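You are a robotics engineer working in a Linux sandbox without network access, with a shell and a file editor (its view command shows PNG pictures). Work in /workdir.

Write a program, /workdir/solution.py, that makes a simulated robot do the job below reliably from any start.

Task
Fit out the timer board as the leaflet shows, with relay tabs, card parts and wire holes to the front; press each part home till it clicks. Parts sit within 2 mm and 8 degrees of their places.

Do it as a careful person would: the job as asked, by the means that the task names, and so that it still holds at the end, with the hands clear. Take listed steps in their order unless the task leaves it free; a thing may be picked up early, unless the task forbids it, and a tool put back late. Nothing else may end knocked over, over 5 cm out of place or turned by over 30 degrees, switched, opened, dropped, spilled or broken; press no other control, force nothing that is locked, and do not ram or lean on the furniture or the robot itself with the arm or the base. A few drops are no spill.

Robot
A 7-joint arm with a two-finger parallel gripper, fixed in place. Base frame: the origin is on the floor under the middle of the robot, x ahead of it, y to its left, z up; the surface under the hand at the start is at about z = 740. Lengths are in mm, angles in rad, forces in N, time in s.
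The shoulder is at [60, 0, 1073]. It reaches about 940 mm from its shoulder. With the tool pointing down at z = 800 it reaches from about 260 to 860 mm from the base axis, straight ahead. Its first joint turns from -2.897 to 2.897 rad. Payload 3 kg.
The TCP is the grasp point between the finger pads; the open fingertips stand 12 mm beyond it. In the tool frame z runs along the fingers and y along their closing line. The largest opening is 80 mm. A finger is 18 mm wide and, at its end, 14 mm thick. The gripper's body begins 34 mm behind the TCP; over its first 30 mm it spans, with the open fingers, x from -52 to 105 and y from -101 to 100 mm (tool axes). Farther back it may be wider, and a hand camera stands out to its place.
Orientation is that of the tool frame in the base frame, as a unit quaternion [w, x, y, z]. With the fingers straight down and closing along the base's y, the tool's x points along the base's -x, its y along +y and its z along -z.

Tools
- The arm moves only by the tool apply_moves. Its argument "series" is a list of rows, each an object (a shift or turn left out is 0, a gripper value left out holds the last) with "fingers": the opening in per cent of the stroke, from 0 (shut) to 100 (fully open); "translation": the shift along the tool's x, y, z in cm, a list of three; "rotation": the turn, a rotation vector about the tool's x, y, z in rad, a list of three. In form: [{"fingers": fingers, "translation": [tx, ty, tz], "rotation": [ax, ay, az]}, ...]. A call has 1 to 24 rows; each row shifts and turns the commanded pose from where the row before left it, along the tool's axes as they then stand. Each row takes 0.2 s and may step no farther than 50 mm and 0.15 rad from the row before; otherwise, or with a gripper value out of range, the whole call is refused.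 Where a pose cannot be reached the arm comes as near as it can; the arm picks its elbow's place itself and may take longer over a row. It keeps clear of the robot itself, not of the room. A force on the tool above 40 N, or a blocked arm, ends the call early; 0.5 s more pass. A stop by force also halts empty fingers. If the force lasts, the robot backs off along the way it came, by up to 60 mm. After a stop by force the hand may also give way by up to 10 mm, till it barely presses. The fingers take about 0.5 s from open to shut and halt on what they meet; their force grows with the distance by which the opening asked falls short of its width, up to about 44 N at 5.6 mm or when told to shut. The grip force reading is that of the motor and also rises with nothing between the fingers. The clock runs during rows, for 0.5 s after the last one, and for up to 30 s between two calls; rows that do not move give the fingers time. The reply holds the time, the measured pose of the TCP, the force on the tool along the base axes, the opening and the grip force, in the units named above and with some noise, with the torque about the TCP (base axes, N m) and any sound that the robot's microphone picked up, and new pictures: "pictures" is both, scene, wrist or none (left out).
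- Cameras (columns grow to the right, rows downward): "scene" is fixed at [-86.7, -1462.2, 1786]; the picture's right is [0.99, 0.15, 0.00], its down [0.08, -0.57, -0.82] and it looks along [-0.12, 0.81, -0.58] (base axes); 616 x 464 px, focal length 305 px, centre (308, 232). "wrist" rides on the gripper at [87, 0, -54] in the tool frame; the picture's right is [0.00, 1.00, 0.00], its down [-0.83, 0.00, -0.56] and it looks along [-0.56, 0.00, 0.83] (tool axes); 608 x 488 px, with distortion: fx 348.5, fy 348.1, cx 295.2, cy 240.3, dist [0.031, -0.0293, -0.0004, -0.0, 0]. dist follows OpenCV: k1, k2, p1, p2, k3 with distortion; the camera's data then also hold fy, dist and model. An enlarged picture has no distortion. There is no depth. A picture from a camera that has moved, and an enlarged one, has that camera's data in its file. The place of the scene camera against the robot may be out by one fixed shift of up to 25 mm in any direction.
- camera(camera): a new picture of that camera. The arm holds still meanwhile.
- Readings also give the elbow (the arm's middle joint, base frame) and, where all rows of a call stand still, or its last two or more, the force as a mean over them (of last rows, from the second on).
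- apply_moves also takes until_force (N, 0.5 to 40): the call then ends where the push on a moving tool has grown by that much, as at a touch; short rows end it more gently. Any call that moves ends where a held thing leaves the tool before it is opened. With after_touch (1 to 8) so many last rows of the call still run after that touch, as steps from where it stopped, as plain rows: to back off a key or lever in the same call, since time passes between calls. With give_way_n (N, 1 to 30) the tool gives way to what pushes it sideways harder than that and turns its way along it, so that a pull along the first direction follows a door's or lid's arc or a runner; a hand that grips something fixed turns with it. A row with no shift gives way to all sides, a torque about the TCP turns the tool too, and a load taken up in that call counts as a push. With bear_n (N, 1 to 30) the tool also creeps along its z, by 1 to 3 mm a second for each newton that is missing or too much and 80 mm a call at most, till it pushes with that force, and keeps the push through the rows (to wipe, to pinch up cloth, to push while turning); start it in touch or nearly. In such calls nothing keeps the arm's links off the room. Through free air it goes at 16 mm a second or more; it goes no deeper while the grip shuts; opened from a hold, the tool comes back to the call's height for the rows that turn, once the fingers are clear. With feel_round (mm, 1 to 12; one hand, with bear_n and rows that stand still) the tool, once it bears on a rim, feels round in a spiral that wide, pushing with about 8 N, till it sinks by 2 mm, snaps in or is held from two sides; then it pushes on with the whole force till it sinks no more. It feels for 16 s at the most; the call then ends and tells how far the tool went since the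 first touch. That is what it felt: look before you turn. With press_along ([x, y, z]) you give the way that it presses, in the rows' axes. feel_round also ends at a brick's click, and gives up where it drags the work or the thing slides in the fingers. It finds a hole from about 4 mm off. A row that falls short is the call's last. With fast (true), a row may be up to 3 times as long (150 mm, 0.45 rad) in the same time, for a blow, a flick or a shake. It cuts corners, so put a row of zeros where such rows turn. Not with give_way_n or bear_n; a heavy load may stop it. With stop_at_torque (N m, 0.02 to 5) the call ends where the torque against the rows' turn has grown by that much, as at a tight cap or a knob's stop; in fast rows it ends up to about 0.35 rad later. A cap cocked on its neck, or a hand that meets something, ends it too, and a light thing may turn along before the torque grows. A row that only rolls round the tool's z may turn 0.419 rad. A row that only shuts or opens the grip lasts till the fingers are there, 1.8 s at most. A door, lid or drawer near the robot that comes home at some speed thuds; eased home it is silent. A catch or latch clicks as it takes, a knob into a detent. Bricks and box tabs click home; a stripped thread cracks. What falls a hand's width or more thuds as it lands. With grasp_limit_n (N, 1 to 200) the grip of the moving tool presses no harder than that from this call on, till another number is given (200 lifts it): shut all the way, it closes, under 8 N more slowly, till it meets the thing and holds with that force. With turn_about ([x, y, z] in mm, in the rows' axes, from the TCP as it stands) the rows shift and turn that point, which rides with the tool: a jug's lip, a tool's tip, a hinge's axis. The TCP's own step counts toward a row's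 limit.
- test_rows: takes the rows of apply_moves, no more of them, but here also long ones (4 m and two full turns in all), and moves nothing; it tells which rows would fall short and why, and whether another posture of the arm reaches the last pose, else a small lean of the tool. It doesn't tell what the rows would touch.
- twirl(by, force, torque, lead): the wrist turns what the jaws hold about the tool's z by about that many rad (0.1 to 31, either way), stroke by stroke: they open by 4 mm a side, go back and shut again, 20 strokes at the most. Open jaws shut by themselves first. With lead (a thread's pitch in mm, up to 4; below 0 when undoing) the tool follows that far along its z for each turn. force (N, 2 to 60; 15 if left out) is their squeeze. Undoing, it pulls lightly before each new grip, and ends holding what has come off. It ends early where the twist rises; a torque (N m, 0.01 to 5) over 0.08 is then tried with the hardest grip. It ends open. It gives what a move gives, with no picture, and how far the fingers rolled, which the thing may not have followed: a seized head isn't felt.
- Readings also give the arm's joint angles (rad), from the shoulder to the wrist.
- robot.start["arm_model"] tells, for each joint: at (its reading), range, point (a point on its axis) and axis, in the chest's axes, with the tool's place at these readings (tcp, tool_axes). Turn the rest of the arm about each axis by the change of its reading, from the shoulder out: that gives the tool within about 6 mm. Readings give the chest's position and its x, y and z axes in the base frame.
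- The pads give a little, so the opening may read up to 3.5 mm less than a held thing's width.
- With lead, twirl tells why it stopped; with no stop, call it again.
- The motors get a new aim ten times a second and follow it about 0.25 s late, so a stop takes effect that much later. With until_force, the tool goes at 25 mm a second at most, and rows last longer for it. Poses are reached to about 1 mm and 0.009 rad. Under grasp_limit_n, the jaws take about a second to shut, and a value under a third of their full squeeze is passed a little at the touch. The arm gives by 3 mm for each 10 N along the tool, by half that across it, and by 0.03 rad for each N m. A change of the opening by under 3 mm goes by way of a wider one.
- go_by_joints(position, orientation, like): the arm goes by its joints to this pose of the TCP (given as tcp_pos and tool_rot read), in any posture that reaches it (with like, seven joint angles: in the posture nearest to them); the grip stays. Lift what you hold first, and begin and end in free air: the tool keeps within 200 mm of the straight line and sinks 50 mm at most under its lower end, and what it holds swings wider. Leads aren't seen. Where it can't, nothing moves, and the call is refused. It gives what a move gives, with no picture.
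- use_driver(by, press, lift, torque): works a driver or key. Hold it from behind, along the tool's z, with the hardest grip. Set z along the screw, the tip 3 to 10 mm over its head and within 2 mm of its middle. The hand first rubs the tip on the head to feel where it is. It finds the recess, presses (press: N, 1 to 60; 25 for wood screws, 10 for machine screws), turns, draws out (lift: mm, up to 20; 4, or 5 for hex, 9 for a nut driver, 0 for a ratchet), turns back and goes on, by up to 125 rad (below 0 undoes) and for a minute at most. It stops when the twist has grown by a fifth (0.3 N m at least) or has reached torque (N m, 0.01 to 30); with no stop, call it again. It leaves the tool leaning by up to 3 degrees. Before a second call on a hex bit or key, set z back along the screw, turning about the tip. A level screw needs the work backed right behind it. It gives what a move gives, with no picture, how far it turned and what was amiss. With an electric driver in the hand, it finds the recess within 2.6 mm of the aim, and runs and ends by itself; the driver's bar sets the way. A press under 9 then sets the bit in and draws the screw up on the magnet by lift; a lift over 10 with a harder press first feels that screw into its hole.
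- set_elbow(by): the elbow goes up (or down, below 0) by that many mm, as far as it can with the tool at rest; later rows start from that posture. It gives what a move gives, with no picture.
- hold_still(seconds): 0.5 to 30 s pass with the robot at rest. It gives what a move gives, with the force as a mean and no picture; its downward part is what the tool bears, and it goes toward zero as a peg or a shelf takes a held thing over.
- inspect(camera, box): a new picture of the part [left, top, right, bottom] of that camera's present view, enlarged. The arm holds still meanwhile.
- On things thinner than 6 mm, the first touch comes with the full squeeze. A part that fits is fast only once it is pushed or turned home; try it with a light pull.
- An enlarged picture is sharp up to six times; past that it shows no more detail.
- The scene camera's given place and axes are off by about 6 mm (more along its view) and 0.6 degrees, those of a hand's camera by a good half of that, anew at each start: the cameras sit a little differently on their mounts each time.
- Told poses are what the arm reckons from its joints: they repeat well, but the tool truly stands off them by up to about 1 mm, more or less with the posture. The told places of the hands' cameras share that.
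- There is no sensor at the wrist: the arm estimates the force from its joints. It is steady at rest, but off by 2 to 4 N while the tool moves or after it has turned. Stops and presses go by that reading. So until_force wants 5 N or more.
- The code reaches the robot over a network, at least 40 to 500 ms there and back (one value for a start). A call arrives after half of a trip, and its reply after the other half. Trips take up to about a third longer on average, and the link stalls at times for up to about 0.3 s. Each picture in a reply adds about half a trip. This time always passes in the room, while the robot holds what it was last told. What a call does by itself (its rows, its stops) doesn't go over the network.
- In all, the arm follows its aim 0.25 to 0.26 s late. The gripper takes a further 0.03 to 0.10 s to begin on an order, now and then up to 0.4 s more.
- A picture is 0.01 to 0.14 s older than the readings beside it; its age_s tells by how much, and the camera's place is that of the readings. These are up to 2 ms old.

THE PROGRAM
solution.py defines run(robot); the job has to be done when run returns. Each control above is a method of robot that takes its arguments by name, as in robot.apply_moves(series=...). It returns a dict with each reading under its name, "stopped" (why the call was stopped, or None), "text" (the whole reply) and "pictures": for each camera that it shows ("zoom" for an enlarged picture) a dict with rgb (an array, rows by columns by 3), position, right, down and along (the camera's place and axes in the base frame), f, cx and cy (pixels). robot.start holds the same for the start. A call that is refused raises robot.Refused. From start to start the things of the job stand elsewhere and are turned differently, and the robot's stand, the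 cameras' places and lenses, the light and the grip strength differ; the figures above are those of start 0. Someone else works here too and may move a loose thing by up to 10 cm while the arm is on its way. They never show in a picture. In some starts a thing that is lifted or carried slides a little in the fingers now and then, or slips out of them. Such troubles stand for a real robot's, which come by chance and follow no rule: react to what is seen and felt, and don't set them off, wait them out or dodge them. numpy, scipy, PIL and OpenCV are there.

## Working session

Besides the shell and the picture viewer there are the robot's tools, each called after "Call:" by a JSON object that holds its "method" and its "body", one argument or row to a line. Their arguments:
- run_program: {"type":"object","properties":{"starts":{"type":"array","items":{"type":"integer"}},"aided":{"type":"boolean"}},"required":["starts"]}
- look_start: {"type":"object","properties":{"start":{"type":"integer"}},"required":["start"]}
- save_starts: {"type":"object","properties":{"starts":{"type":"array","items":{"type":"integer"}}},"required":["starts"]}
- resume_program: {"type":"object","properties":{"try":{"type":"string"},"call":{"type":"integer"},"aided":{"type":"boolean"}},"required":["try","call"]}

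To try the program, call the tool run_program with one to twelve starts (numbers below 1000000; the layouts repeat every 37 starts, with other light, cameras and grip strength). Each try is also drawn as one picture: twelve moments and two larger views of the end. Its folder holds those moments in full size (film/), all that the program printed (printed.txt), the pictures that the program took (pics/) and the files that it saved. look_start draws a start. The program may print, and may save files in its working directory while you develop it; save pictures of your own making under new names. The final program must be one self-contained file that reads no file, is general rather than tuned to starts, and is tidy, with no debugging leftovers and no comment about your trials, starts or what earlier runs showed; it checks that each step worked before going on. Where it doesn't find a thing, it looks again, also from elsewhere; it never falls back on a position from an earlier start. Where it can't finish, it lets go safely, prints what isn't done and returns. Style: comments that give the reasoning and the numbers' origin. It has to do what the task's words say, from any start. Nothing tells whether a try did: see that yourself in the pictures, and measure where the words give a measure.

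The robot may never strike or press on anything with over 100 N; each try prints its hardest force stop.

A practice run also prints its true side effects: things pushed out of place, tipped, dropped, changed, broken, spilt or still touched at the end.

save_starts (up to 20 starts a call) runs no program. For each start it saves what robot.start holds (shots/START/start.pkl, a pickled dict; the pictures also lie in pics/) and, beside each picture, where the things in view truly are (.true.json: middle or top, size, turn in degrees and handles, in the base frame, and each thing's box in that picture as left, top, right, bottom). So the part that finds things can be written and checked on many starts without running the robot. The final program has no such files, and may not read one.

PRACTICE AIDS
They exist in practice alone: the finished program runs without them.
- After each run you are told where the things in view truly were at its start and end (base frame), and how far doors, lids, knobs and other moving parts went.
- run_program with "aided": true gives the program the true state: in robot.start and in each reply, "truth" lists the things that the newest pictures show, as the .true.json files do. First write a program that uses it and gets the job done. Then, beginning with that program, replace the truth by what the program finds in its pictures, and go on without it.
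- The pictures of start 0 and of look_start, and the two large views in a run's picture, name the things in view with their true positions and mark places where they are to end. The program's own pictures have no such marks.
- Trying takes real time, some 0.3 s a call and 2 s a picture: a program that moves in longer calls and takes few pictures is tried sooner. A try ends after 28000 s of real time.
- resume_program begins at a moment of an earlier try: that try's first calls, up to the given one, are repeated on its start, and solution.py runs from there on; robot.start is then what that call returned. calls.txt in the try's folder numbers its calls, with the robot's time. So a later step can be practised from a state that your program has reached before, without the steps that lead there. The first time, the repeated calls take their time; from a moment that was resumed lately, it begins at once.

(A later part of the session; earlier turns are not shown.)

```bash
cd /workdir && cat src/50_bench.py src/60_scene.py
```

```text
# ---------------------------------------------------------------------------------------------
# Finding the board, calibrating the camera on it, and finding the leaflet
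# ---------------------------------------------------------------------------------------------
def nudged(frame, values):
    """A pose shifted by values[:3] and turned about its own origin by values[3:6] (base axes)."""
    return pose(frame[:3, 3] + values[:3], turn(values[3:6]) @ frame[:3, :3])


def match_board(shot, centre, size, cell, headings):
    green = np.uint8(tone_of(shot.rgb, "green") > 0.1)
    near_green = cv2.dilate(green, np.ones((int(14 * shot.scale(centre)) + 3,) * 2)) > 0
    return match_outlines([shot], [near_green & ~shot.cover(shot.fingers(), 8)], flat_outlines(BOARD),
                          grid_around(pose(centre), size, size, cell), headings)


def find_board(arm):
    """Look from where the hand is, then further and further to both sides."""
    start = np.arctan2(arm.tool[1, 3], arm.tool[0, 3])
    for side in (None, 0.5, -0.5, 1.0, -1.0, 0.0, 1.5, -1.5):
        if side is not None:
            now = np.arctan2(arm.tool[1, 3], arm.tool[0, 3])
            arc = np.linspace(now, np.clip(start + side, -1.9, 1.9), 4)[1:]
            arm.go(*[pose((480 * np.cos(a), 480 * np.sin(a), BENCH_Z + 330), tool_rotation(a, 0.15))
                     for a in arc], picture=True)
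        centre = arm.shot.on_level(arm.shot.centre, BENCH_Z) * (1, 1, 0) + BENCH_Z * Z
        facing = np.arctan2(centre[1], centre[0]) - np.pi / 2
        score, board = match_board(arm.shot, centre, 900, 2.5, facing + np.radians(np.arange(-90, 91, 3)))
        if score > 0.27:                # a board in view scores over 0.3, anything else under 0.2
            return board
    raise Trouble("the board is nowhere to be seen")


def calibrate(camera, shots, board):
    """Find the camera's true mount and lens, and the board's pose, from several views of it."""
    marks = corners_of([solid for solid in BOARD if solid.tone])
    sightings = []
    for shot in shots:
        # Each view is first matched by itself, as the told camera is several mm off.
        score, rough = match_board(shot, board[:3, 3], 360, 2.0,
                                   heading_of(board) + np.radians(np.arange(-4, 4.1, 2)))
        values, share = fit([shot], BOARD, lambda v, _: nudged(rough, v), [5, 5, 10, 0.01, 0.01, 0.03],
                            (4, 3, 2, 1, 1))
        if score > 0.2 and share > 0.4:
            pixels = shot.project(carry(nudged(rough, values), marks))
            seen = shot.inside(pixels)
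            sightings.append((shot, marks[seen], pixels[seen]))
    if len(sightings) < 5:
        raise Trouble("too few clear views of the board to calibrate the camera")

    def place(values, _=None):
        camera.mount, camera.lens = nudged(np.eye(4), values), 1 + values[6]
        return nudged(board, np.r_[values[7:10], 0, 0, values[10]])

    def misses(values):
        frame = place(values)
        return np.concatenate([(shot.project(carry(frame, points)) - pixels).ravel()
                               for shot, points, pixels in sightings])

    spread = np.array([6, 6, 6, 0.01, 0.01, 0.01, 0.005, 20, 20, 10, 0.05])
    values = least_squares(misses, np.zeros(11), x_scale=spread, loss="soft_l1").x
    values, share = fit([shot for shot, _, _ in sightings], BOARD, place, spread, (2, 1, 0.7, 0.5, 0.7),
                        start=values)
    if share < 0.5:
        raise Trouble("the board's outlines don't fit the pictures")
    return place(values)


def measure_colour_cast(camera, shots, board):
    """The bench between the board and its neighbours is plain grey."""
    spots = carry(board, [(x, y, 0) for x in (-160, 155) for y in range(-90, 60, 6)])
    colours = []
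    for shot in shots:
        pixels = shot.project(spots)
        columns, rows = np.int32(pixels[shot.inside(pixels, 2)]).T
        colours.append(shot.raw[rows, columns] + 1.0)
    colours = np.vstack(colours)
    camera.gains = np.float32(np.median(colours.mean(1, keepdims=True) / colours, 0))


def find_leaflet(shots, board):
    """The leaflet's pose: a coarse search for its bright foot and side edges, then a fit."""
    rim = [(x, 0, 1.5) for x in range(-195, 200, 15)]
    inward = [(0, 5, 7)] * len(rim)
    for side in (-1, 1):
        rim += [(210 * side, 190 * s, 265 * s) for s in np.linspace(0.03, 0.5, 8)]
        inward += [(-6 * side, 0, 0)] * 8
    rim, inward = np.array(rim, float), np.array(inward, float)
    offsets = np.array([(x, y, 0) for x in range(-200, 201, 5) for y in range(90, 240, 4)])
    lights = [cv2.GaussianBlur(tone_of(shot.rgb, "light"), (0, 0), 1.5) for shot in shots]
    counts = [np.float32(~shot.cover(shot.fingers() + moved(BOARD + FIXTURES, board), 3)) for shot in shots]
    best = (-np.inf, None)
    for heading in np.radians(np.arange(-16, 17, 2)):
        facing, score = turn(heading * Z), 0
        for shot, light, count in zip(shots, lights, counts):
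            pixels = [np.float32(shot.project(carry(board, offsets[:, None] + points @ facing.T)))
                      for points in (rim + inward, rim - inward * (1, 1, 0))]
            inner, outer, inner_counts, outer_counts = (
                cv2.remap(image, p[..., 0], p[..., 1], cv2.INTER_LINEAR) for image in (light, count) for p in pixels)
            score = score + np.sum((inner - outer).clip(-0.2, 0.2) * inner_counts * outer_counts, 1)
        best = max(best, (score.max(), board @ pose(offsets[score.argmax()], facing)), key=first)
    values, _ = fit(shots, [LEAFLET], lambda v, _: nudged(best[1], np.r_[v[:2], 0, 0, 0, v[2]]),
                    [10, 10, 0.05], (7, 5, 3, 3))
    return nudged(best[1], np.r_[values[:2], 0, 0, 0, values[2]])


# ---------------------------------------------------------------------------------------------
# The scene: what is where, moving through it, and finding the parts in it
# ---------------------------------------------------------------------------------------------
# The six ways to rest on a face, upright first.
ATTITUDES = [turn(np.pi / 2 * axis) for axis in (0 * X, X, -X, Y, -Y, 2 * X)]
RESTING = np.array([turn(yaw * Z) @ face for face in ATTITUDES for yaw in np.radians(np.arange(0, 360, 10))])
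ASKEW = Rotation.random(3000, random_state=1).as_matrix()


class Part:
    def __init__(self, kind, frame):
        self.kind, self.frame = kind, frame
        self.seated, self.stays_free = False, False

    @property
    def solids(self):
        return moved(self.kind.solids, self.frame)

    @property
    def middle(self):
        return carry(self.frame, self.kind.middle)


def levelled(kind, frame):
    """Of a round part's equal poses, the one whose y axis is level."""
    if kind.round_about is None:
        return frame
    axis = frame[:3, :3] @ kind.round_about
    across = np.cross(Z, axis)
    if norm(across) < 0.05:
        return frame
    spin = swing(frame[:3, 1], across * np.sign(across @ frame[:3, 1] or 1))
    return turned_about(carry(frame, kind.middle), spin) @ frame


def refine(shots, kind, frame, spread, reaches, blockers):
    """Fit a part's pose, from a guess and how far off (three shifts, three turns) that may be."""
    centred, back = frame @ pose(kind.middle), pose(-kind.middle)
    values, share = fit(shots, kind.solids, lambda v, _: nudged(centred, v) @ back, spread, reaches, blockers)
    return share, nudged(centred, values) @ back


def markings_seen(shots, kind, frame, blockers):
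    """Votes for a pose by a part's markings and dark foot: for where one shows, against where not."""
    votes = 0
    for shot in shots:
        points, normals, tones = outline_points(shot, moved(kind.solids, frame), shot.fingers() + blockers)
        step = 0.8 * shot.scale(frame[:3, 3])
        columns, rows = np.int32((shot.project(points) + step * normals).clip(0, shot.size - 1)).T
        marked = np.char.startswith(tones, "not") & colour_mask(shot, kind.hue)[rows, columns] | (tones == "dark")
        if marked.any():
            votes += np.sum(find_edges(shot, shot.rgb, points[marked], normals[marked], tones[marked], step)[1] - 0.3)
    return votes


def triangulate(shots, pixels):
    """The point nearest to one ray of each shot."""
    rays = [shot.rays(pixel) for shot, pixel in zip(shots, pixels)]
    across = [np.eye(3) - np.outer(ray, ray) / (ray @ ray) for ray in rays]
    return np.linalg.solve(sum(across), sum(a @ shot.eye for a, shot in zip(across, shots)))


def silhouette_guesses(shots, patches, kinds, rotations, count):
    """The kinds and poses whose silhouettes reach as far as the patches do, in 16 directions."""
    centre = triangulate(shots, [patch.mean(0) for patch in patches])
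    compass = np.array([(np.cos(a), np.sin(a)) for a in np.arange(16) * np.pi / 8])
    walls, heights = [], []             # planes through the eye that touch a patch
    for shot, patch in zip(shots, patches):
        reach = ((patch - shot.centre) @ compass.T).max(0) + 0.5
        normals = np.c_[compass, -reach / shot.f] @ shot.frame[:3, :3].T
        walls.append(normals / norm(normals, axis=1, keepdims=True))
        heights.append(walls[-1] @ (shot.eye - centre))
    walls, heights, guesses = np.vstack(walls), np.concatenate(heights), []
    for kind in kinds:
        corners = corners_of([solid for solid in kind.solids if solid.tone == kind.hue]) - kind.middle
        gaps = heights - np.array([(walls @ rotation @ corners.T).max(1) for rotation in rotations])
        weights = np.ones_like(gaps)
        for _ in range(4):              # reweighted, as glare or a neighbour may hide one side
            shifts = np.linalg.solve(np.einsum("rw,wi,wj->rij", weights, walls, walls),
                                     ((weights * gaps) @ walls)[..., None])[..., 0]
            misses = gaps - shifts @ walls.T
            weights = 1 / (1 + misses ** 2)
        # Upright wins a tie; the ball in the dish can't show which way up the dish is.
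        scores = np.log1p(misses ** 2).mean(1) + (10 if kind is DISH else 0.02) * (1 - rotations[:, 2, 2])
        guesses += [(score, kind, pose(centre + shift, rotation) @ pose(-kind.middle))
                    for score, shift, rotation in zip(scores, shifts, rotations)]
    chosen = []
    for _, kind, frame in sorted(guesses, key=first):
        axes = np.eye(3) if kind.round_about is None else kind.round_about
        if all(kind is not other or norm((frame - known)[:3, :3] @ axes) > 0.6 for other, known in chosen):
            chosen.append((kind, frame))
            if len(chosen) == count:
                break
    return chosen


class Scene:
    def __init__(self, arm):
        self.arm, self.parts = arm, []
        self.held, self.in_hand = None, None        # the part in the fingers, and its pose in the tool
        self.mishaps = []                           # tool poses at which something went wrong
        self.board, self.leaflet = find_board(arm), None

    # -- what is where

    def solids(self, without=()):
        solids = moved(BOARD + FIXTURES + [BENCH], self.board)
        if self.leaflet is not None:
            solids.append(LEAFLET_STAND.moved(self.leaflet))
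        for part in self.parts:
            if part is not self.held and part not in without:
                solids += part.solids
        return solids

    def obstacles(self, without=()):
        return Obstacles(self.solids(without))

    def around(self, point, without=()):
        """What may hide something near a point."""
        return self.obstacles(without).near(point, 70).solids

    def on_bench(self, point):
        x, y, _ = carry(inv(self.board), point)
        return BENCH_LEFT - 10 < x < BENCH_RIGHT + 10 and BENCH_FRONT - 10 < y < 280

    def loose(self, kind=None):
        """The parts of the kit, or of one kind, that aren't home yet."""
        return [part for part in self.parts if part.kind.hold and not part.seated and kind in (None, part.kind)]

    def is_stuck(self, part):
        """Whether a part is a pin with its stem through the board itself."""
        x, y, z = carry(inv(self.board), part.frame[:3, 3])
        return part.kind is PIN and abs(x) < 117 and abs(y) < 77 and z < BOARD_TOP - 6 and part.frame[2, 2] > 0.9

    def missing(self, kind):
        return sum(step[0] is kind for step in STEPS) > sum(part.kind is kind for part in self.parts)

    # -- moving

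    def travel(self, target, **options):
        """Up, across and down to a pose, as low as leaves room round the hand and its load."""
        arm, obstacles, bench = self.arm, self.obstacles(), self.board[2, 3]
        hand = HAND + finger_solids(round(max(arm.gap, options.get("opening", 0))))
        if self.held:
            hand = hand + moved(self.held.kind.solids, self.in_hand)
        corners = corners_of(hand)
        if abs(arm.reply["joint angles"][2]) > 0.55:        # the elbow has sagged to one side
            arm.take(arm.robot.set_elbow(by=200))

        def raised(tool, floor):
            return shifted(tool, max(bench + floor - carry(tool, corners)[:, 2].min(), 0) * Z)

        # 55 mm passes over any loose part, also one that has been moved since it was seen.
        for floor in (55, 85, 120, 160, 210, 280):
            path = [raised(tool, floor) for tool in [arm.aim] + arm.line(arm.aim, target, 20)]
            height = max(tool[2, 3] for tool in path[1:-1] or path) if floor > 55 else 0
            ends = [shifted(tool, max(height - tool[2, 3], 0) * Z) for tool in (path[0], path[-1])]
            if all(obstacles.clearance(hand, tool) > 10 and carry(tool, corners)[:, 2].min() > bench + 50
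                   for tool in arm.line(*ends, 20)):
                break
        # Repeating a corner makes the arm pause there, where it would otherwise cut it.
        corners = [tool for end, goal in zip(ends, (arm.aim, target)) for tool in
                   ([end, end] if end[2, 3] > goal[2, 3] + 1 else [end])]
        # A load goes at 100 mm/s, so that it doesn't fly far if it slips.
        arm.go(*corners, target, step=20 if self.held else 45, **options)

    def viewpoints(self, point, headings, pitches, distance):
        """For each heading that allows it, a pose with a free sight of a point."""
        obstacles = self.obstacles([part for part in self.parts if norm(part.middle - point) < 12])
        above = point + np.arange(4, 60, 2)[:, None] * Z
        sight = above[np.argmax(obstacles.room(above) > 1)]         # the point may lie in a socket
        for heading in headings:
            for pitch in pitches:
                tool = viewing_pose(point, heading, pitch, distance)
                joints = self.arm.posture(tool)
                if (joints is not None and self.arm.strain(joints) < 0.6
                        and obstacles.clearance(HAND + finger_solids(OPEN), tool) > 15
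                        and not obstacles.hide(carry(tool, CAMERA_ON_TOOL[:3, 3]), sight)):
                    yield heading, tool
                    break

    def look_at(self, spot, heading, pitch, distance):
        """A picture of a spot (board frame) from about a heading (from straight ahead), or None."""
        ahead = heading_of(self.board) + np.pi / 2
        for _, tool in self.viewpoints(carry(self.board, spot), ahead + heading + np.array([0, 0.3, -0.3]),
                                       pitch - np.array([0, 0.25, 0.5, 0.7]), distance):
            self.travel(tool, picture=True)
            return self.arm.shot
        return None

    # -- finding things

    def get_bearings(self):
        """Find the leaflet, calibrate the camera on the board, and find what lies about."""
        shots = self.survey(0)
        measure_colour_cast(self.arm.camera, shots, self.board)
        self.leaflet = find_leaflet(shots, self.board)
        close = [self.look_at((0, -5, 35), *view) for view in (
            (-1.3, 0.35, 230), (-0.7, -0.1, 220), (0, 0.5, 210), (0, -0.3, 230), (0.7, 0.1, 195), (1.5, 0.35, 230))]
        self.board = calibrate(self.arm.camera, shots + [shot for shot in close if shot], self.board)
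        self.leaflet = find_leaflet(shots, self.board)
        self.take_stock(shots)

    def survey(self, attempt):
        """Three pictures that cover the bench; each attempt sees it from another side."""
        y, heading, pitch = ((10, 0, 0.35), (-20, 1.3, 0.3), (60, 0, 0.1), (-20, -1.2, 0.3))[attempt % 4]
        shots = [self.look_at((x, y, 35), heading, pitch, 390) for x in (-270, 0, 270)]
        return [shot for shot in shots if shot]

    def printed_or_fingers(self, shot):
        """The mask of the fingers and the leaflet's pictures, which begin well above its foot."""
        return shot.cover(shot.fingers() + [LEAFLET.moved(self.leaflet @ pose((0, 12, 10)))], 3)

    def known(self, shot, hue):
        """The mask of all that is known to show a colour."""
        solids = [solid for part in self.parts if part.kind.hue == hue for solid in part.solids]
        if hue == "lime":
            solids += moved([box(*socket, poles * POLE + 3, 13, BOARD_TOP, RIM)
                             for poles, socket in enumerate(BLOCK_SOCKETS, 2)], self.board)
        hidden = self.printed_or_fingers(shot) | shot.cover(solids, int(2 + 1.5 * shot.scale(self.board[:3, 3])))
        if hue in ("orange", "yellow"):  # the board stands on brass pillars
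            hidden |= shot.cover([UNDER_BOARD.moved(self.board)]) & ~shot.cover([BOARD[0].moved(self.board)])
        return hidden

    def take_stock(self, shots):
        """Examine all that survey pictures show and the scene doesn't hold yet."""
        tried = []
        for shot, hue in itertools.product(shots, HUE_ANGLES):
            contacts = shot.cover(moved(BOARD[3:6], self.board))    # gold on green blurs to lime and yellow
            hidden = self.known(shot, hue) | contacts & (hue in ("lime", "yellow"))
            for patch in sorted(colour_patches(shot, hue, hidden), key=len, reverse=True):
                spot = shot.on_level(patch.mean(0), self.board[2, 3] + 22)
                explained = self.known(shot, hue)[patch[:, 1], patch[:, 0]].mean() > 0.5
                if (len(patch) / shot.scale(spot) ** 2 > 50 and self.on_bench(spot) and not explained
                        and shot.inside(patch, 2).all()
                        and not any(hue == other and norm(spot - place) < 20 for other, place in tried)):
                    tried.append((hue, spot))
                    self.examine(spot, [kind for kind in KINDS if kind.hue == hue])
        for kind in (FUSE, SINK):
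            for spot in self.metal_spots(shots, kind):
                if self.missing(kind) and all(norm(part.middle - spot) > 15 for part in self.parts):
                    self.examine(spot, [kind])

    def metal_spots(self, shots, kind):
        """Where a part without a colour may be: on plain faces, edges that nothing known explains."""
        if kind is FUSE:                # twice over, as a look at one nest may find the other's fuse
            yield from carry(self.board, np.array(FUSE_NESTS * 2) + kind.middle)
        if not self.missing(kind):
            return
        bench = box((BENCH_LEFT + BENCH_RIGHT) / 2, 40, BENCH_RIGHT - BENCH_LEFT - 16, -2 * BENCH_FRONT + 64, -1, 0)
        plates = [box(x, -15.5, 100, 180, 0, 5) for x in (RACK_X, TRAY_X)]
        faces = [box(x, -15.5, 90, 146, 4, 5) for x in (RACK_X, TRAY_X)]
        things = moved([solid for solid in BOARD[1:] + FIXTURES if solid.corners[:, 2].min() > 0], self.board)
        things += [solid for part in self.parts for solid in part.solids] + [LEAFLET_STAND.moved(self.leaflet)]
        peaks = []
        for shot in shots:
            def cover(solids, grow=0):
                return shot.cover(moved(solids, self.board), grow)
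            rgb, scale = shot.rgb, shot.scale(self.board[:3, 3])
            light = tone_of(rgb, "light")
            edges = (np.hypot(cv2.Sobel(light, -1, 1, 0), cv2.Sobel(light, -1, 0, 1)) / 0.25 - 0.4).clip(0, 1)
            plain = cover([bench]) & ~cover(plates + FIXTURES[:2], 5) | cover(faces)
            # The board has its print; there it is grey that stands out, though glare looks the same.
            grey = (tone_of(rgb, "green") < 0.06) & cover([box(0, 0, 220, 140, 19, 20)])
            odd = sum(weight * ~shot.cover(things + shot.fingers(), grow)
                      for weight, grow in ((edges * plain, 5), (0.5 * grey, 1)))
            odd = cv2.GaussianBlur(np.float32(odd), (0, 0), kind.size / 7 * scale)
            for row, column in np.argwhere((odd > 0.06) & (odd == cv2.dilate(odd, np.ones((25, 25))))):
                peaks.append((odd[row, column], shot.on_level((column, row), self.board[2, 3] + 15)))
        tried = []
        for _, spot in sorted(peaks, key=first, reverse=True):
            if len(tried) < 6 and all(norm(spot - other) > 30 for other in tried):
                tried.append(spot)
                yield spot

    def examine(self, spot, kinds):
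        """Look closely at a spot from two sides, and add the part there to the scene."""
        hue, best, used = kinds[0].hue, (0, None, None), []
        span = 50 + max(kind.size for kind in kinds) * 0.9
        now = heading_and_lean(self.arm.aim)[0]
        headings = sorted(np.arange(16) * np.pi / 8, key=lambda heading: abs(wrap(heading - now)))
        views, shots, patches = list(self.viewpoints(spot, headings, (0.1, -0.2, 0.4, -0.4), 210)), [], []
        for _ in range(4):
            heading = next((h for h, _ in views if all(abs(wrap(h - other)) > 1.1 for other in used[-1:])
                            and all(abs(wrap(h - other)) > 0.5 for other in used)), None)
            if heading is None:
                break
            used.append(heading)
            self.travel(dict(views)[heading])
            shot = self.arm.zoom(spot, span)
            if hue:
                near = [patch for patch in colour_patches(shot, hue, self.known(shot, hue))
                        if len(patch) / shot.scale(spot) ** 2 > 35]
                if not near and not shots and len(used) > 1:
                    break
                if not near:
                    continue
                patches.append(min(near, key=lambda patch: norm(patch.mean(0) - shot.project(spot))))
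            shots.append(shot)
            if len(shots) > 1:
                best = max(best, self.recognise(shots[-2:], patches[-2:], spot, kinds), key=first)
                if best[0] > 0.62 or best[0] < 0.3 and not hue:
                    break
        share, kind, frame = best
        if share < 0.45:
            return None
        part = Part(kind, levelled(kind, frame))
        if self.is_stuck(part):             # the board holds it upright, its head flat on it
            x, y, _ = carry(inv(self.board) @ frame, PIN.hold[3] * Z)
            part.frame = self.board @ pose((x, y, STUCK_FOOT))
        self.parts = [other for other in self.parts if other.seated or norm(other.middle - part.middle) > 8]
        self.parts.append(part)
        return part

    def recognise(self, shots, patches, spot, kinds):
        """The best match to two close pictures: its share of outline found, its kind and its pose."""
        blockers, best = self.around(spot), (0, None, None)
        supports = Obstacles(blockers)

        def match(kind, frame, spread, reaches):
            share, frame = refine(shots, kind, frame, spread, reaches, blockers)
            return share * (2 if kind is DISH else 1), kind, frame      # the ball's gloss blurs half its outline

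        def judge(kind, frame):
            """The votes and the share for a pose, less what speaks against it."""
            share, _, frame = match(kind, frame, [1, 1, 1, 0.1, 0.1, 0.1], (1, 0.6, 0.4, 0.4))
            corners = carry(frame, kind.corners)
            amiss = max(supports.room(corners).min(), self.board[2, 3] - corners[:, 2].min(),
                        -supports.clearance(kind.solids[:1], frame))
            share -= 0.3 * np.clip((amiss - 2) / 3, 0, 1)               # afloat, or sunk in something
            # Upright wins a tie. The sink's other sides are so plain that chance alone matches much.
            share -= {FUSE: 0, SINK: 0.12}.get(kind, 0.04) * min(1 - frame[2, 2], 1)
            return 50 * share + (markings_seen(shots, kind, frame, blockers) if kind.hue else 0), share, frame

        for rotations in (RESTING, ASKEW):
            if patches:
                guesses = silhouette_guesses(shots, patches, kinds, rotations, 8)
            else:
                guesses = self.outline_guesses(shots, spot, kinds[0], rotations is ASKEW)
            rough = [match(kind, frame, [2, 2, 2, 0.15, 0.15, 0.15], (2.5, 1.2, 0.6)) for kind, frame in guesses]
            for _, kind, frame in sorted(rough, key=first, reverse=True)[:3]:
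                # Flipped, a part has the same outline: its markings tell which way round it is.
                (votes, share, frame), *others = sorted((judge(kind, frame @ flip) for flip in kind.flips),
                                                        key=first, reverse=True)
                if others and votes < others[0][0] + 8 and frame[2, 2] > 0.5:   # undecided: look again
                    share = min(share, 0.45 + 0.1 * share)
                best = max(best, (share, kind, frame), key=first)
            if best[0] > 0.62:
                break
        return best

    def outline_guesses(self, shots, spot, kind, askew):
        """Poses that match a metal part's outlines, at the heights that it may rest on."""
        guesses, others = [], [solid for part in self.parts for solid in part.solids]
        masks = [~shot.cover(shot.fingers() + others, 4)
                 & shot.cover([turned_piece([(-10, kind.size + 25), (10, kind.size + 25)]).moved(pose(spot))])
                 for shot in shots]
        # The second pass takes in the board's levels, and a sink on its side or on its fins.
        ways = [(0, level) for level in ((15, 20, 25, 30) if askew else (0, 5, 10))]
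        ways += itertools.product((1, 5), (0, 5, 22, 30) if askew and kind is SINK else ())
        for number, level in ways:
            rest = pose(rotation=ATTITUDES[number]) @ pose(-kind.middle)
            rest[2, 3] -= carry(rest, kind.corners)[:, 2].min()
            grid = grid_around(pose((*spot[:2], self.board[2, 3] + level)), kind.size + 40, kind.size + 40, 0.8)
            _, place = match_outlines(shots, masks, flat_outlines(moved(kind.solids, rest)), grid,
                                      np.radians(np.arange(0, 360 if number == 1 else 180, 4)))
            guesses.append((kind, place @ rest))
            if kind is SINK and number == 0:        # tilted, it can pass for level with each fin one further on
                guesses += [(kind, place @ rest @ turned_about(height * Z, tilt * axis))
                            for height, axis in ((0, X), (26, X), (13, Y)) for tilt in (-0.2, 0.2)]
        return guesses
```

```bash
cd /workdir && cat src/70_plan.py
```

```text
# ---------------------------------------------------------------------------------------------
# Planning how to hold a part. All sockets leave room only for fingers in front of and behind the
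# part. Where it can't be taken that way, or doesn't stand upright, it is first set down elsewhere.
# ---------------------------------------------------------------------------------------------
PLAY = 6.0                              # how much wider than the part the fingers open
STEEPEST = np.radians(61)               # the hand's lean at which it meets the bench
REGRASP = 2.5                           # the cost of setting a part down; an easy grasp costs about 0.5
CARRY = 0.001                           # the cost of each mm that it is carried on a detour
ROUGH = 1.5                             # the least cost of a rough grip


class Grip:
    """A way to hold a part: the tool's pose in the part's frame, and the width between the pads.

    In a `rough` grip the pads meet no faces squarely, so the part may turn as they close. A shallow
    one is tried `deeper` (mm) than planned: the fingertips then rest on whatever is below.
    """

    def __init__(self, tool, width, cost=0.0, rough=False, deeper=0.0):
        self.tool, self.width, self.cost, self.rough, self.deeper = tool, width, cost, rough, deeper
        self.opening = min(width + PLAY, OPEN)


@functools.cache
def grips_of(kind, every):
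    """The usual grips (from above, across the depth), or every one. Those turned alike are adjacent."""
    quarters = (0,) if kind.round_about is not None else (0, 1, 2, 3) if every else (0, 2)
    # The fingertips pass the middle of the piece held by 12 mm less `back`: the deeper, the safer.
    # Off the pads' middle, a grip gets past a neighbour, or keeps a leaning hand off the bench.
    asides = (0, -1.2, 1.2, -2.5, 2.5, -5, 5, -7.5, 7.5) if every else (0,)
    backs = (6, 8, 9.5, 10.5, 12, 14, 15.5) if every else (6, 8, 9.5)
    shifts = np.array([(aside, 0, -back) for aside in asides for back in backs])
    costs = 0.03 * (shifts[:, 0] ** 2 + (shifts[:, 2] + 6) ** 2)
    grips, itself, steps = [], Obstacles(kind.solids), np.linspace(-0.5, 0.5, 11)
    for quarter, pitch in itertools.product(quarters, range(-180, 180, 5) if every else range(-30, 31, 10)):
        rotation, width = tool_rotation(quarter * np.pi / 2, np.radians(pitch)), kind.hold[1 - quarter % 2]
        centred = pose(kind.hold[3] * Z, rotation)
        clear = itself.clearance(HAND + finger_solids(width + PLAY), centred, shifts) > 1
        # Some of the face (of a round part: of its line of contact) must lie 1.5 mm inside the pad.
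        along = np.cross(Z, rotation[:, 1]) * kind.hold[quarter % 2] * (kind is not PIN)
        face = np.array([u * along + v * kind.hold[2] * Z for u in steps for v in steps]) @ rotation
        pinched = np.any(np.all(abs(face - shifts[:, None] - 2.5 * Z) < (7.6, 1, 8.1), 2), 1)
        grips += [Grip(centred @ pose(shift), width, cost, deeper=2 * (cost > 2))
                  for shift, cost in zip(shifts[clear & pinched], costs[clear & pinched])]
    if every and kind is SINK:          # on its fins it can only be turned by the ends of its base
        grips += [Grip(pose(1.9 * Z, tool_rotation(side * np.pi / 2, np.radians(pitch))) @ pose(-back * Z), 76, 0.3)
                  for side in (-1, 1) for pitch in range(-180, 180, 15) for back in (4, 7)]
    return grips + (skimming_grips(kind) if every and kind in CARDS else [])


def skimming_grips(card):
    """Pinches of the side edges of a card that lies flat, with the fingertips down at its lower face."""
    grips = []
    for quarter, side, pitch in itertools.product((1, 3), (-1, 1), (30, 45, 60, 90)):
        rotation = tool_rotation(quarter * np.pi / 2, np.radians(side * pitch))
        down = np.sign(rotation[1, 2]) * Y
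        lowest = rotation @ (9 * np.sign(round(rotation[:, 0] @ down, 2)), 0, 12)
        grips += [Grip(pose(height * Z + depth * down - lowest, rotation), card.hold[0],
                       2 + 0.02 * abs(height - 28) - 0.2 * depth, deeper=3 - depth)
                  for height in (20, 28, 36, 44) for depth in (0.3, -0.5, -1.3)]
    return grips


def rough_grips(part):
    """Pinches of a part as it lies, from any heading and with any lean: of its body, else of all of it."""
    centre, itself = carry(part.frame, part.kind.hold[3] * Z), Obstacles(part.solids)
    axes, grips = np.vstack([part.frame[:3, :3].T, -part.frame[:3, :3].T]), []
    shifts = np.array([(aside, 0, -back) for aside in (0, -4, 4) for back in (6, 8, 10)])
    costs = ROUGH + 0.03 * (shifts[:, 0] ** 2 + (shifts[:, 2] + 6) ** 2)
    for angles in itertools.product(range(0, 360, 15), range(-50, 51, 10), range(-30, 31, 10)):
        heading, pitch, roll = np.radians(angles)
        rotation = tool_rotation(heading, pitch) @ turn(roll * X)
        skew = min(angle_between(rotation[:, 1], axis) for axis in axes)
        for corners in (itself.solids[0].corners, itself.corners):
            across = (corners - centre) @ rotation[:, 1]
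            width = round(np.ptp(across))
            centred = pose(centre + rotation[:, 1] * (across.max() + across.min()) / 2, rotation)
            clear = itself.clearance(finger_solids(width + PLAY), centred, shifts) > 1
            if clear.any() and width + PLAY <= OPEN:
                grips += [Grip(inv(part.frame) @ centred @ pose(shift), width, cost + 1.5 * skew, rough=True)
                          for shift, cost in zip(shifts[clear], costs[clear])]
                break
    return grips


class Station:
    """A pose that a part rests in: each grip's cost there (inf: impossible), and the twin it is for.

    With `exact`, no twins are tried. Where the part can't be lifted at once, `routes` tells for a grip
    which way it is slid first.
    """

    def __init__(self, scene, obstacles, kind, frame, grips, exact=False):
        arm = scene.arm
        self.costs, self.frames = np.full(len(grips), np.inf), np.zeros((len(grips), 4, 4))
        self.routes = {}
        middle = carry(frame, kind.middle)
        by_fingers, by_hand = obstacles.near(middle, 75), obstacles.near(middle, 280)
        for _, group in itertools.groupby(range(len(grips)), key=lambda n: grips[n].tool[:3, :3].tobytes()):
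            group = np.array(list(group))
            base = grips[group[0]]
            shifts = carry(inv(base.tool), [grips[number].tool[:3, 3] for number in group])
            for twin in [np.eye(4)] if base.rough or exact else kind.twins:
                tool = frame @ twin @ base.tool
                lean, roll = np.arccos(np.clip(-tool[2, 2], -1, 1)), abs(tool[2, 1])
                if lean > STEEPEST or roll > 0.55:
                    continue
                fingers = by_fingers.clearance(finger_solids(base.opening), tool, shifts)
                if fingers.max() < 0.4:
                    continue
                body = by_hand.clearance(HAND, tool, shifts)
                costs = 1.2 * lean + 3 * roll + (1 - fingers / 3).clip(0) + 1.5 * (1 - body / 12).clip(0)
                costs[(fingers < 0.4) | (body < 2)] = np.inf
                joints = arm.posture(tool) if np.any(costs < self.costs[group]) else None
                if joints is not None and obstacles.room(arm.forearm(joints)).min() > 62:
                    eye = carry(tool, CAMERA_ON_TOOL[:3, 3]) + 25 * Z
                    costs += arm.strain(joints) + 0.6 * by_fingers.hide(eye, middle + 4 * Z)
                    costs += sum(norm((tool - mishap)[:3] * (1, 1, 1, 0.02)) < 0.5 for mishap in scene.mishaps)
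                    better = costs < self.costs[group]
                    self.costs[group[better]], self.frames[group[better]] = costs[better], frame @ twin


def route_off_board(obstacles, board, pin, tool):
    """The roomiest short way to slide a pin past the board's edge, held by an upright tool.

    `pin` and `tool` are in the board's frame. Returns the effort (mm) and the shifts on the way.
    """
    xs, ys = pin[0] + np.arange(-250, 251), pin[1] + np.arange(-170, 171)
    xs, ys = xs[abs(xs) < 130], ys[abs(ys) < 90]            # ends where the head is well past the edge
    boxes = np.array([(corners.min(0), corners.max(0)) for corners in
                      (carry(inv(board), solid.corners) for solid in obstacles.solids)])

    def room(offset, half, above):
        """Round a rectangle that rides with the pin, to all that stands higher than a level."""
        low, high = boxes[boxes[:, 1, 2] > above, :, :2].transpose(1, 2, 0)
        dx, dy = (np.maximum(low[k] - at[:, None] - offset[k], at[:, None] + offset[k] - high[k]) - half[k]
                  for k, at in enumerate((xs, ys)))
        return np.hypot(dx.clip(0), dy.clip(0)[:, None]).min(2).ravel()

    shifts = np.stack(np.broadcast_arrays(xs - pin[0], ys[:, None] - pin[1], 0), -1).reshape(-1, 3)
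    away = norm(shifts, axis=1)
    head = room((0, 0), (0, 0), BOARD_TOP + 0.5) - 6.5
    head += (max(1 - head[away.argmin()], 2) - 0.3 * away).clip(0)      # it may start in touch
    pads = room(tool[:2, 3] - pin[:2], abs(tool[:2, :2]) @ (9, 21.2), tool[2, 3] - 12.4)
    free = np.minimum(head, pads)
    effort = np.where(free > 0.3, 1 + 6 / (free.clip(0) + 0.5) ** 2, np.inf)
    steps = {1: 1, len(xs): 1, len(xs) - 1: 2 ** 0.5, len(xs) + 1: 2 ** 0.5}
    graph = sparse.diags([length * (effort[k:] + effort[:-k]) / 2 for k, length in steps.items()], list(steps))
    efforts, before = dijkstra(graph, directed=False, indices=away.argmin(), return_predecessors=True)
    rim = np.flatnonzero(np.pad(np.zeros((len(ys) - 2, len(xs) - 2)), 1, constant_values=1))
    cells = [rim[efforts[rim].argmin()]]
    while before[cells[-1]] >= 0:
        cells.append(before[cells[-1]])
    return efforts[cells[0]], shifts[cells[::-1]]


def sliding_station(scene, obstacles, pin, grips):
    """The station of a stuck pin. A pull of 28 N doesn't lift it, but it slides along the board.

    The lanes between the sockets run along the board's axes, so the fingers are held along those.
    """
    station, ways = Station(scene, obstacles, PIN, pin.frame, grips, exact=True), []
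    station.costs[:] = np.inf
    upright = [number for number, grip in enumerate(grips) if grip.tool[2, 2] < -0.999]
    spot = carry(inv(scene.board), pin.frame[:3, 3])
    for quarter in range(4):
        frame = scene.board @ pose(spot, turn(quarter * np.pi / 2 * Z))
        costs = Station(scene, obstacles, PIN, frame, [grips[number] for number in upright], exact=True).costs
        ways += [(cost + grips[number].cost, number, frame) for cost, number in zip(costs, upright) if cost < np.inf]
    best = np.inf
    for cost, number, frame in sorted(ways, key=first):
        if cost + 0.7 > best:
            break
        grip, tool = grips[number], frame @ grips[number].tool
        effort, shifts = route_off_board(obstacles, scene.board, spot, inv(scene.board) @ tool)
        shifts = shifts @ scene.board[:3, :3].T
        if (cost + effort / 100 < best and scene.arm.posture(shifted(tool, shifts[-1])) is not None
                and obstacles.clearance(HAND + finger_solids(grip.width), tool, shifts @ tool[:3, :3]).min() > 0):
            best = cost + effort / 100
            station.costs[number], station.frames[number] = best - grip.cost, frame
            station.routes[number] = tool[:3, 3] + shifts
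    return station


def taking_station(scene, obstacles, part, grips):
    if scene.is_stuck(part):
        return sliding_station(scene, obstacles, part, grips)
    return Station(scene, obstacles, part.kind, part.frame, grips)


def free_spots(scene, obstacles, near):
    """Free spots of the bench in easy reach: two off its edges and near a point, then the two roomiest."""
    grid = np.array([(x, y, 0) for x in range(BENCH_LEFT + 55, BENCH_RIGHT - 54, 5)
                     for y in range(BENCH_FRONT + 55, 70, 5)], float)
    spots = carry(scene.board, grid)
    standing = Obstacles([solid for solid in obstacles.solids if solid.corners[:, 2].max() > spots[0, 2] + 1])
    room = standing.room(spots + 4 * Z)
    inland = np.min([grid[:, 0] - BENCH_LEFT, BENCH_RIGHT - grid[:, 0], grid[:, 1] - BENCH_FRONT], 0)
    handy = room.clip(0, 50) + 0.6 * inland.clip(0, 80) - 0.03 * norm(spots - near, axis=1)
    roomy = room.clip(0, 60) + 0.05 * abs(grid[:, 0]) - 0.1 * grid[:, 1]
    far, free, chosen = 0.1 * (abs(norm(spots[:, :2], axis=1) - 600) - 100).clip(0), room > 30, []
    for merit in (handy, handy, roomy, roomy):
        if free.any():
            chosen.append(grid[np.where(free, merit - far, -np.inf).argmax()])
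            free &= norm(grid - chosen[-1], axis=1) > 90
    return chosen


def resting_places(scene, obstacles, part, attitude):
    """Free poses that a part can be left in."""
    kind, yaws = part.kind, [turn(quarter * np.pi / 2 * Z) for quarter in range(4)]
    nests = {PIN: PIN_NESTS, RED_CARD: CARD_NESTS, PURPLE_CARD: CARD_NESTS, FUSE: FUSE_NESTS}.get(kind)
    if attitude == "as it is":
        if kind in CARDS and abs(part.frame[2, 1]) < 0.9 or kind is PIN and part.frame[2, 2] > 0.5:
            return []                   # on an edge or a tip, it would fall over
        rotations = [yaw @ (inv(scene.board) @ part.frame)[:3, :3] for yaw in yaws]
    elif nests and attitude == "upright":
        # A pin is let go with a good half of its stem in the holder, and drops the rest of the way.
        frames = [scene.board @ pose(nest + 4 * Z * (kind is PIN), yaw)
                  for nest in nests for yaw in (yaws[::2] if kind.round_about is None else yaws[:1])]
        return [frame for frame in frames if all(norm(other.middle - carry(frame, kind.middle)) > 15
                                                 for other in scene.parts if other is not part)]
    elif kind is FUSE or kind in CARDS and attitude != "lying":
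        return []
    else:
        # A lying part has its top to the left or right, as the free strips of the bench run that way.
        # Tipped by 64 degrees from standing on its head, it is past its balance and lies down by itself.
        tips = {"upright": (0,), "lying": (-np.pi / 2, np.pi / 2), "toppling": (-2.02, 2.02)}[attitude]
        spins = yaws[:1] if kind is PIN else yaws[1::2] if kind in CARDS or kind is SINK and tips[0] else yaws
        rotations = [turn(tip * Y) @ spin for tip in tips for spin in spins]
    return [scene.board @ pose(spot - rotation @ kind.middle * (1, 1, 0) - (kind.corners @ rotation[2]).min() * Z,
                               rotation) for spot in free_spots(scene, obstacles, part.middle) for rotation in rotations]


class Move:
    """Take a part from a station with one of the grips, and leave it at `end` (`final`: its seat)."""

    def __init__(self, part, grips, number, station, end, final=False):
        self.part, self.grip, self.end, self.final = part, grips[number], end, final
        self.start, self.route = station.frames[number], station.routes.get(number)


def seat_is_free(scene, part, goal, ignored=()):
    """Whether the loose parts leave room at a seat for a part and for the fingers that bring it."""
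    others = [other for other in scene.loose() if other is not part and other not in ignored]
    station = Station(scene, scene.obstacles([part, *ignored]), part.kind, goal, grips_of(part.kind, False))
    return station.costs.min() < np.inf and all(
        Obstacles(other.solids).clearance(part.kind.solids, goal) > 2 for other in others)


def plan(scene, part, goal, ignored=()):
    """The first move of the cheapest way to bring a part to its seat, or None."""
    kind, obstacles = part.kind, scene.obstacles([part, *ignored])
    if not seat_is_free(scene, part, goal, ignored):
        return None
    for every in (False, True):
        grips = grips_of(kind, every)
        start, end = taking_station(scene, obstacles, part, grips), Station(scene, obstacles, kind, goal, grips)
        own = np.array([grip.cost for grip in grips])
        pressing = end.costs + own + 3 * (own - 0.6).clip(0)        # only a firm grip bears the push
        if (start.costs + pressing).min() < 1.5 + REGRASP:
            break
    if np.isinf(start.costs.min()):
        return None
    # Backwards from the goal: what it costs, with the part held in each grip, to finish by a station.
    # A lying part may hide which side is its front, so it is rather stood up and looked at first.
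    unsure = len(kind.flips) > 1 and part.frame[2, 2] < 0.5
    to_finish, obstacles = [(end, pressing + 4 * REGRASP * unsure)], scene.obstacles([part])
    for attitude in ("upright", "lying"):
        cheapest = min((start.costs + costs).min() for _, costs in to_finish)
        if cheapest < (1.5 + REGRASP if attitude == "upright" else np.inf):
            break
        onward = np.min([pressing] + [costs for _, costs in to_finish], 0)
        for frame in resting_places(scene, obstacles, part, attitude):
            station = Station(scene, obstacles, kind, frame, grips)
            detour = REGRASP + CARRY * (norm((frame - part.frame)[:3, 3]) + norm((frame - goal)[:3, 3]))
            to_finish.append((station, own + station.costs + detour + (station.costs + onward).min()))
    station, costs = min(to_finish, key=lambda way: (start.costs + way[1]).min())
    best = (start.costs + costs).argmin()
    if np.isinf(start.costs[best] + costs[best]):
        return None
    return Move(part, grips, best, start, station.frames[best], station is end)


def cheapest_rest(scene, part, grips, costs):
    """The cheapest of some grips to leave a part somewhere free with: its number and the pose there."""
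    obstacles, rough = scene.obstacles([part]), grips[0].rough
    numbers = np.sort(np.argsort(costs)[:np.isfinite(costs).sum()][:300 if rough else None])
    for attitude in ("as it is",) if rough else ("upright", "lying", "toppling", "as it is"):
        ways = []
        for frame in resting_places(scene, obstacles, part, attitude):
            away = norm((frame - part.frame)[:3, 3])
            if away > 30 or part is scene.held:
                station = Station(scene, obstacles, part.kind, frame, [grips[number] for number in numbers])
                total = station.costs + costs[numbers] + CARRY * (1 + 3 * rough) * away
                ways.append((total.min(), numbers[total.argmin()], station.frames[total.argmin()]))
        if ways and min(ways, key=first)[0] < np.inf:
            return min(ways, key=first)[1:]
    return None, None


def ways_to_take(scene, obstacles, part):
    """Sets of grips for a part where it is, ever more costly to try: each with its station and costs."""
    for stage in range(2 if scene.is_stuck(part) else 3):
        grips = rough_grips(part) if stage == 2 else grips_of(part.kind, stage == 1)
        station = taking_station(scene, obstacles, part, grips)
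        yield grips, station, station.costs + [grip.cost for grip in grips]


def taking_cost(scene, obstacles, part):
    least = np.inf
    for _, _, costs in ways_to_take(scene, obstacles, part):
        least = min(least, costs.min(initial=np.inf))
        if least < 2:
            break
    return least


def plan_aside(scene, part, ignored=()):
    """A move that takes a part into the open, or None."""
    best = (np.inf, None)
    for grips, start, costs in ways_to_take(scene, scene.obstacles([part, *ignored]), part):
        number, end = cheapest_rest(scene, part, grips, costs) if costs.min(initial=np.inf) < best[0] else (None, None)
        if end is not None:
            best = min(best, (costs[number], Move(part, grips, number, start, end)), key=first)
        if best[0] < 2:
            break
    return best[1]


def plan_fetching(scene, part, goal):
    """A move that brings a part to where it is easier to take, if that is what keeps it from its seat."""
    return plan_aside(scene, part) if seat_is_free(scene, part, goal) else None


def plan_clearing(scene, part, goal):
    """A move that takes away a neighbour which keeps a part from its seat, or None."""
    others = [other for other in scene.loose() if other is not part]
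    for ignored in ([other for other in others if other.kind not in CARDS], others):
        move = plan(scene, part, goal, ignored) or plan_aside(scene, part, ignored)
        if move:
            hand = HAND + finger_solids(move.grip.opening) + moved(part.kind.solids, inv(move.grip.tool))
            rooms = {other: min(Obstacles(other.solids).clearance(hand, frame @ move.grip.tool)
                                for frame in (move.start, move.end)) for other in ignored}
            for other in sorted(rooms, key=rooms.get):
                move = plan_aside(scene, other) if rooms[other] < 2 else None
                if move:
                    return move
    return None


def plan_ahead(scene, steps):
    """A move that brings out a part which those fitted before it would wall in, or None."""
    kinds = [kind for kind, _ in steps]
    for part in scene.loose():
        if part.kind in kinds[1:] and not part.stays_free and not scene.is_stuck(part):
            earlier = steps[:len(kinds) - 1 - kinds[::-1].index(part.kind)]
            gone = [other for other in scene.loose() if other is part or other.kind in dict(earlier)]
            fitted = [solid for kind, seat in earlier for solid in moved(kind.solids, scene.board @ pose(seat))]
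            later = taking_cost(scene, Obstacles(scene.solids(gone) + fitted), part)
            now = taking_cost(scene, scene.obstacles([part]), part) if later > 2 else later
            part.stays_free = later < min(now + 0.7, np.inf)
            move = None if part.stays_free else plan_aside(scene, part)
            if move:
                return move
    return None
```

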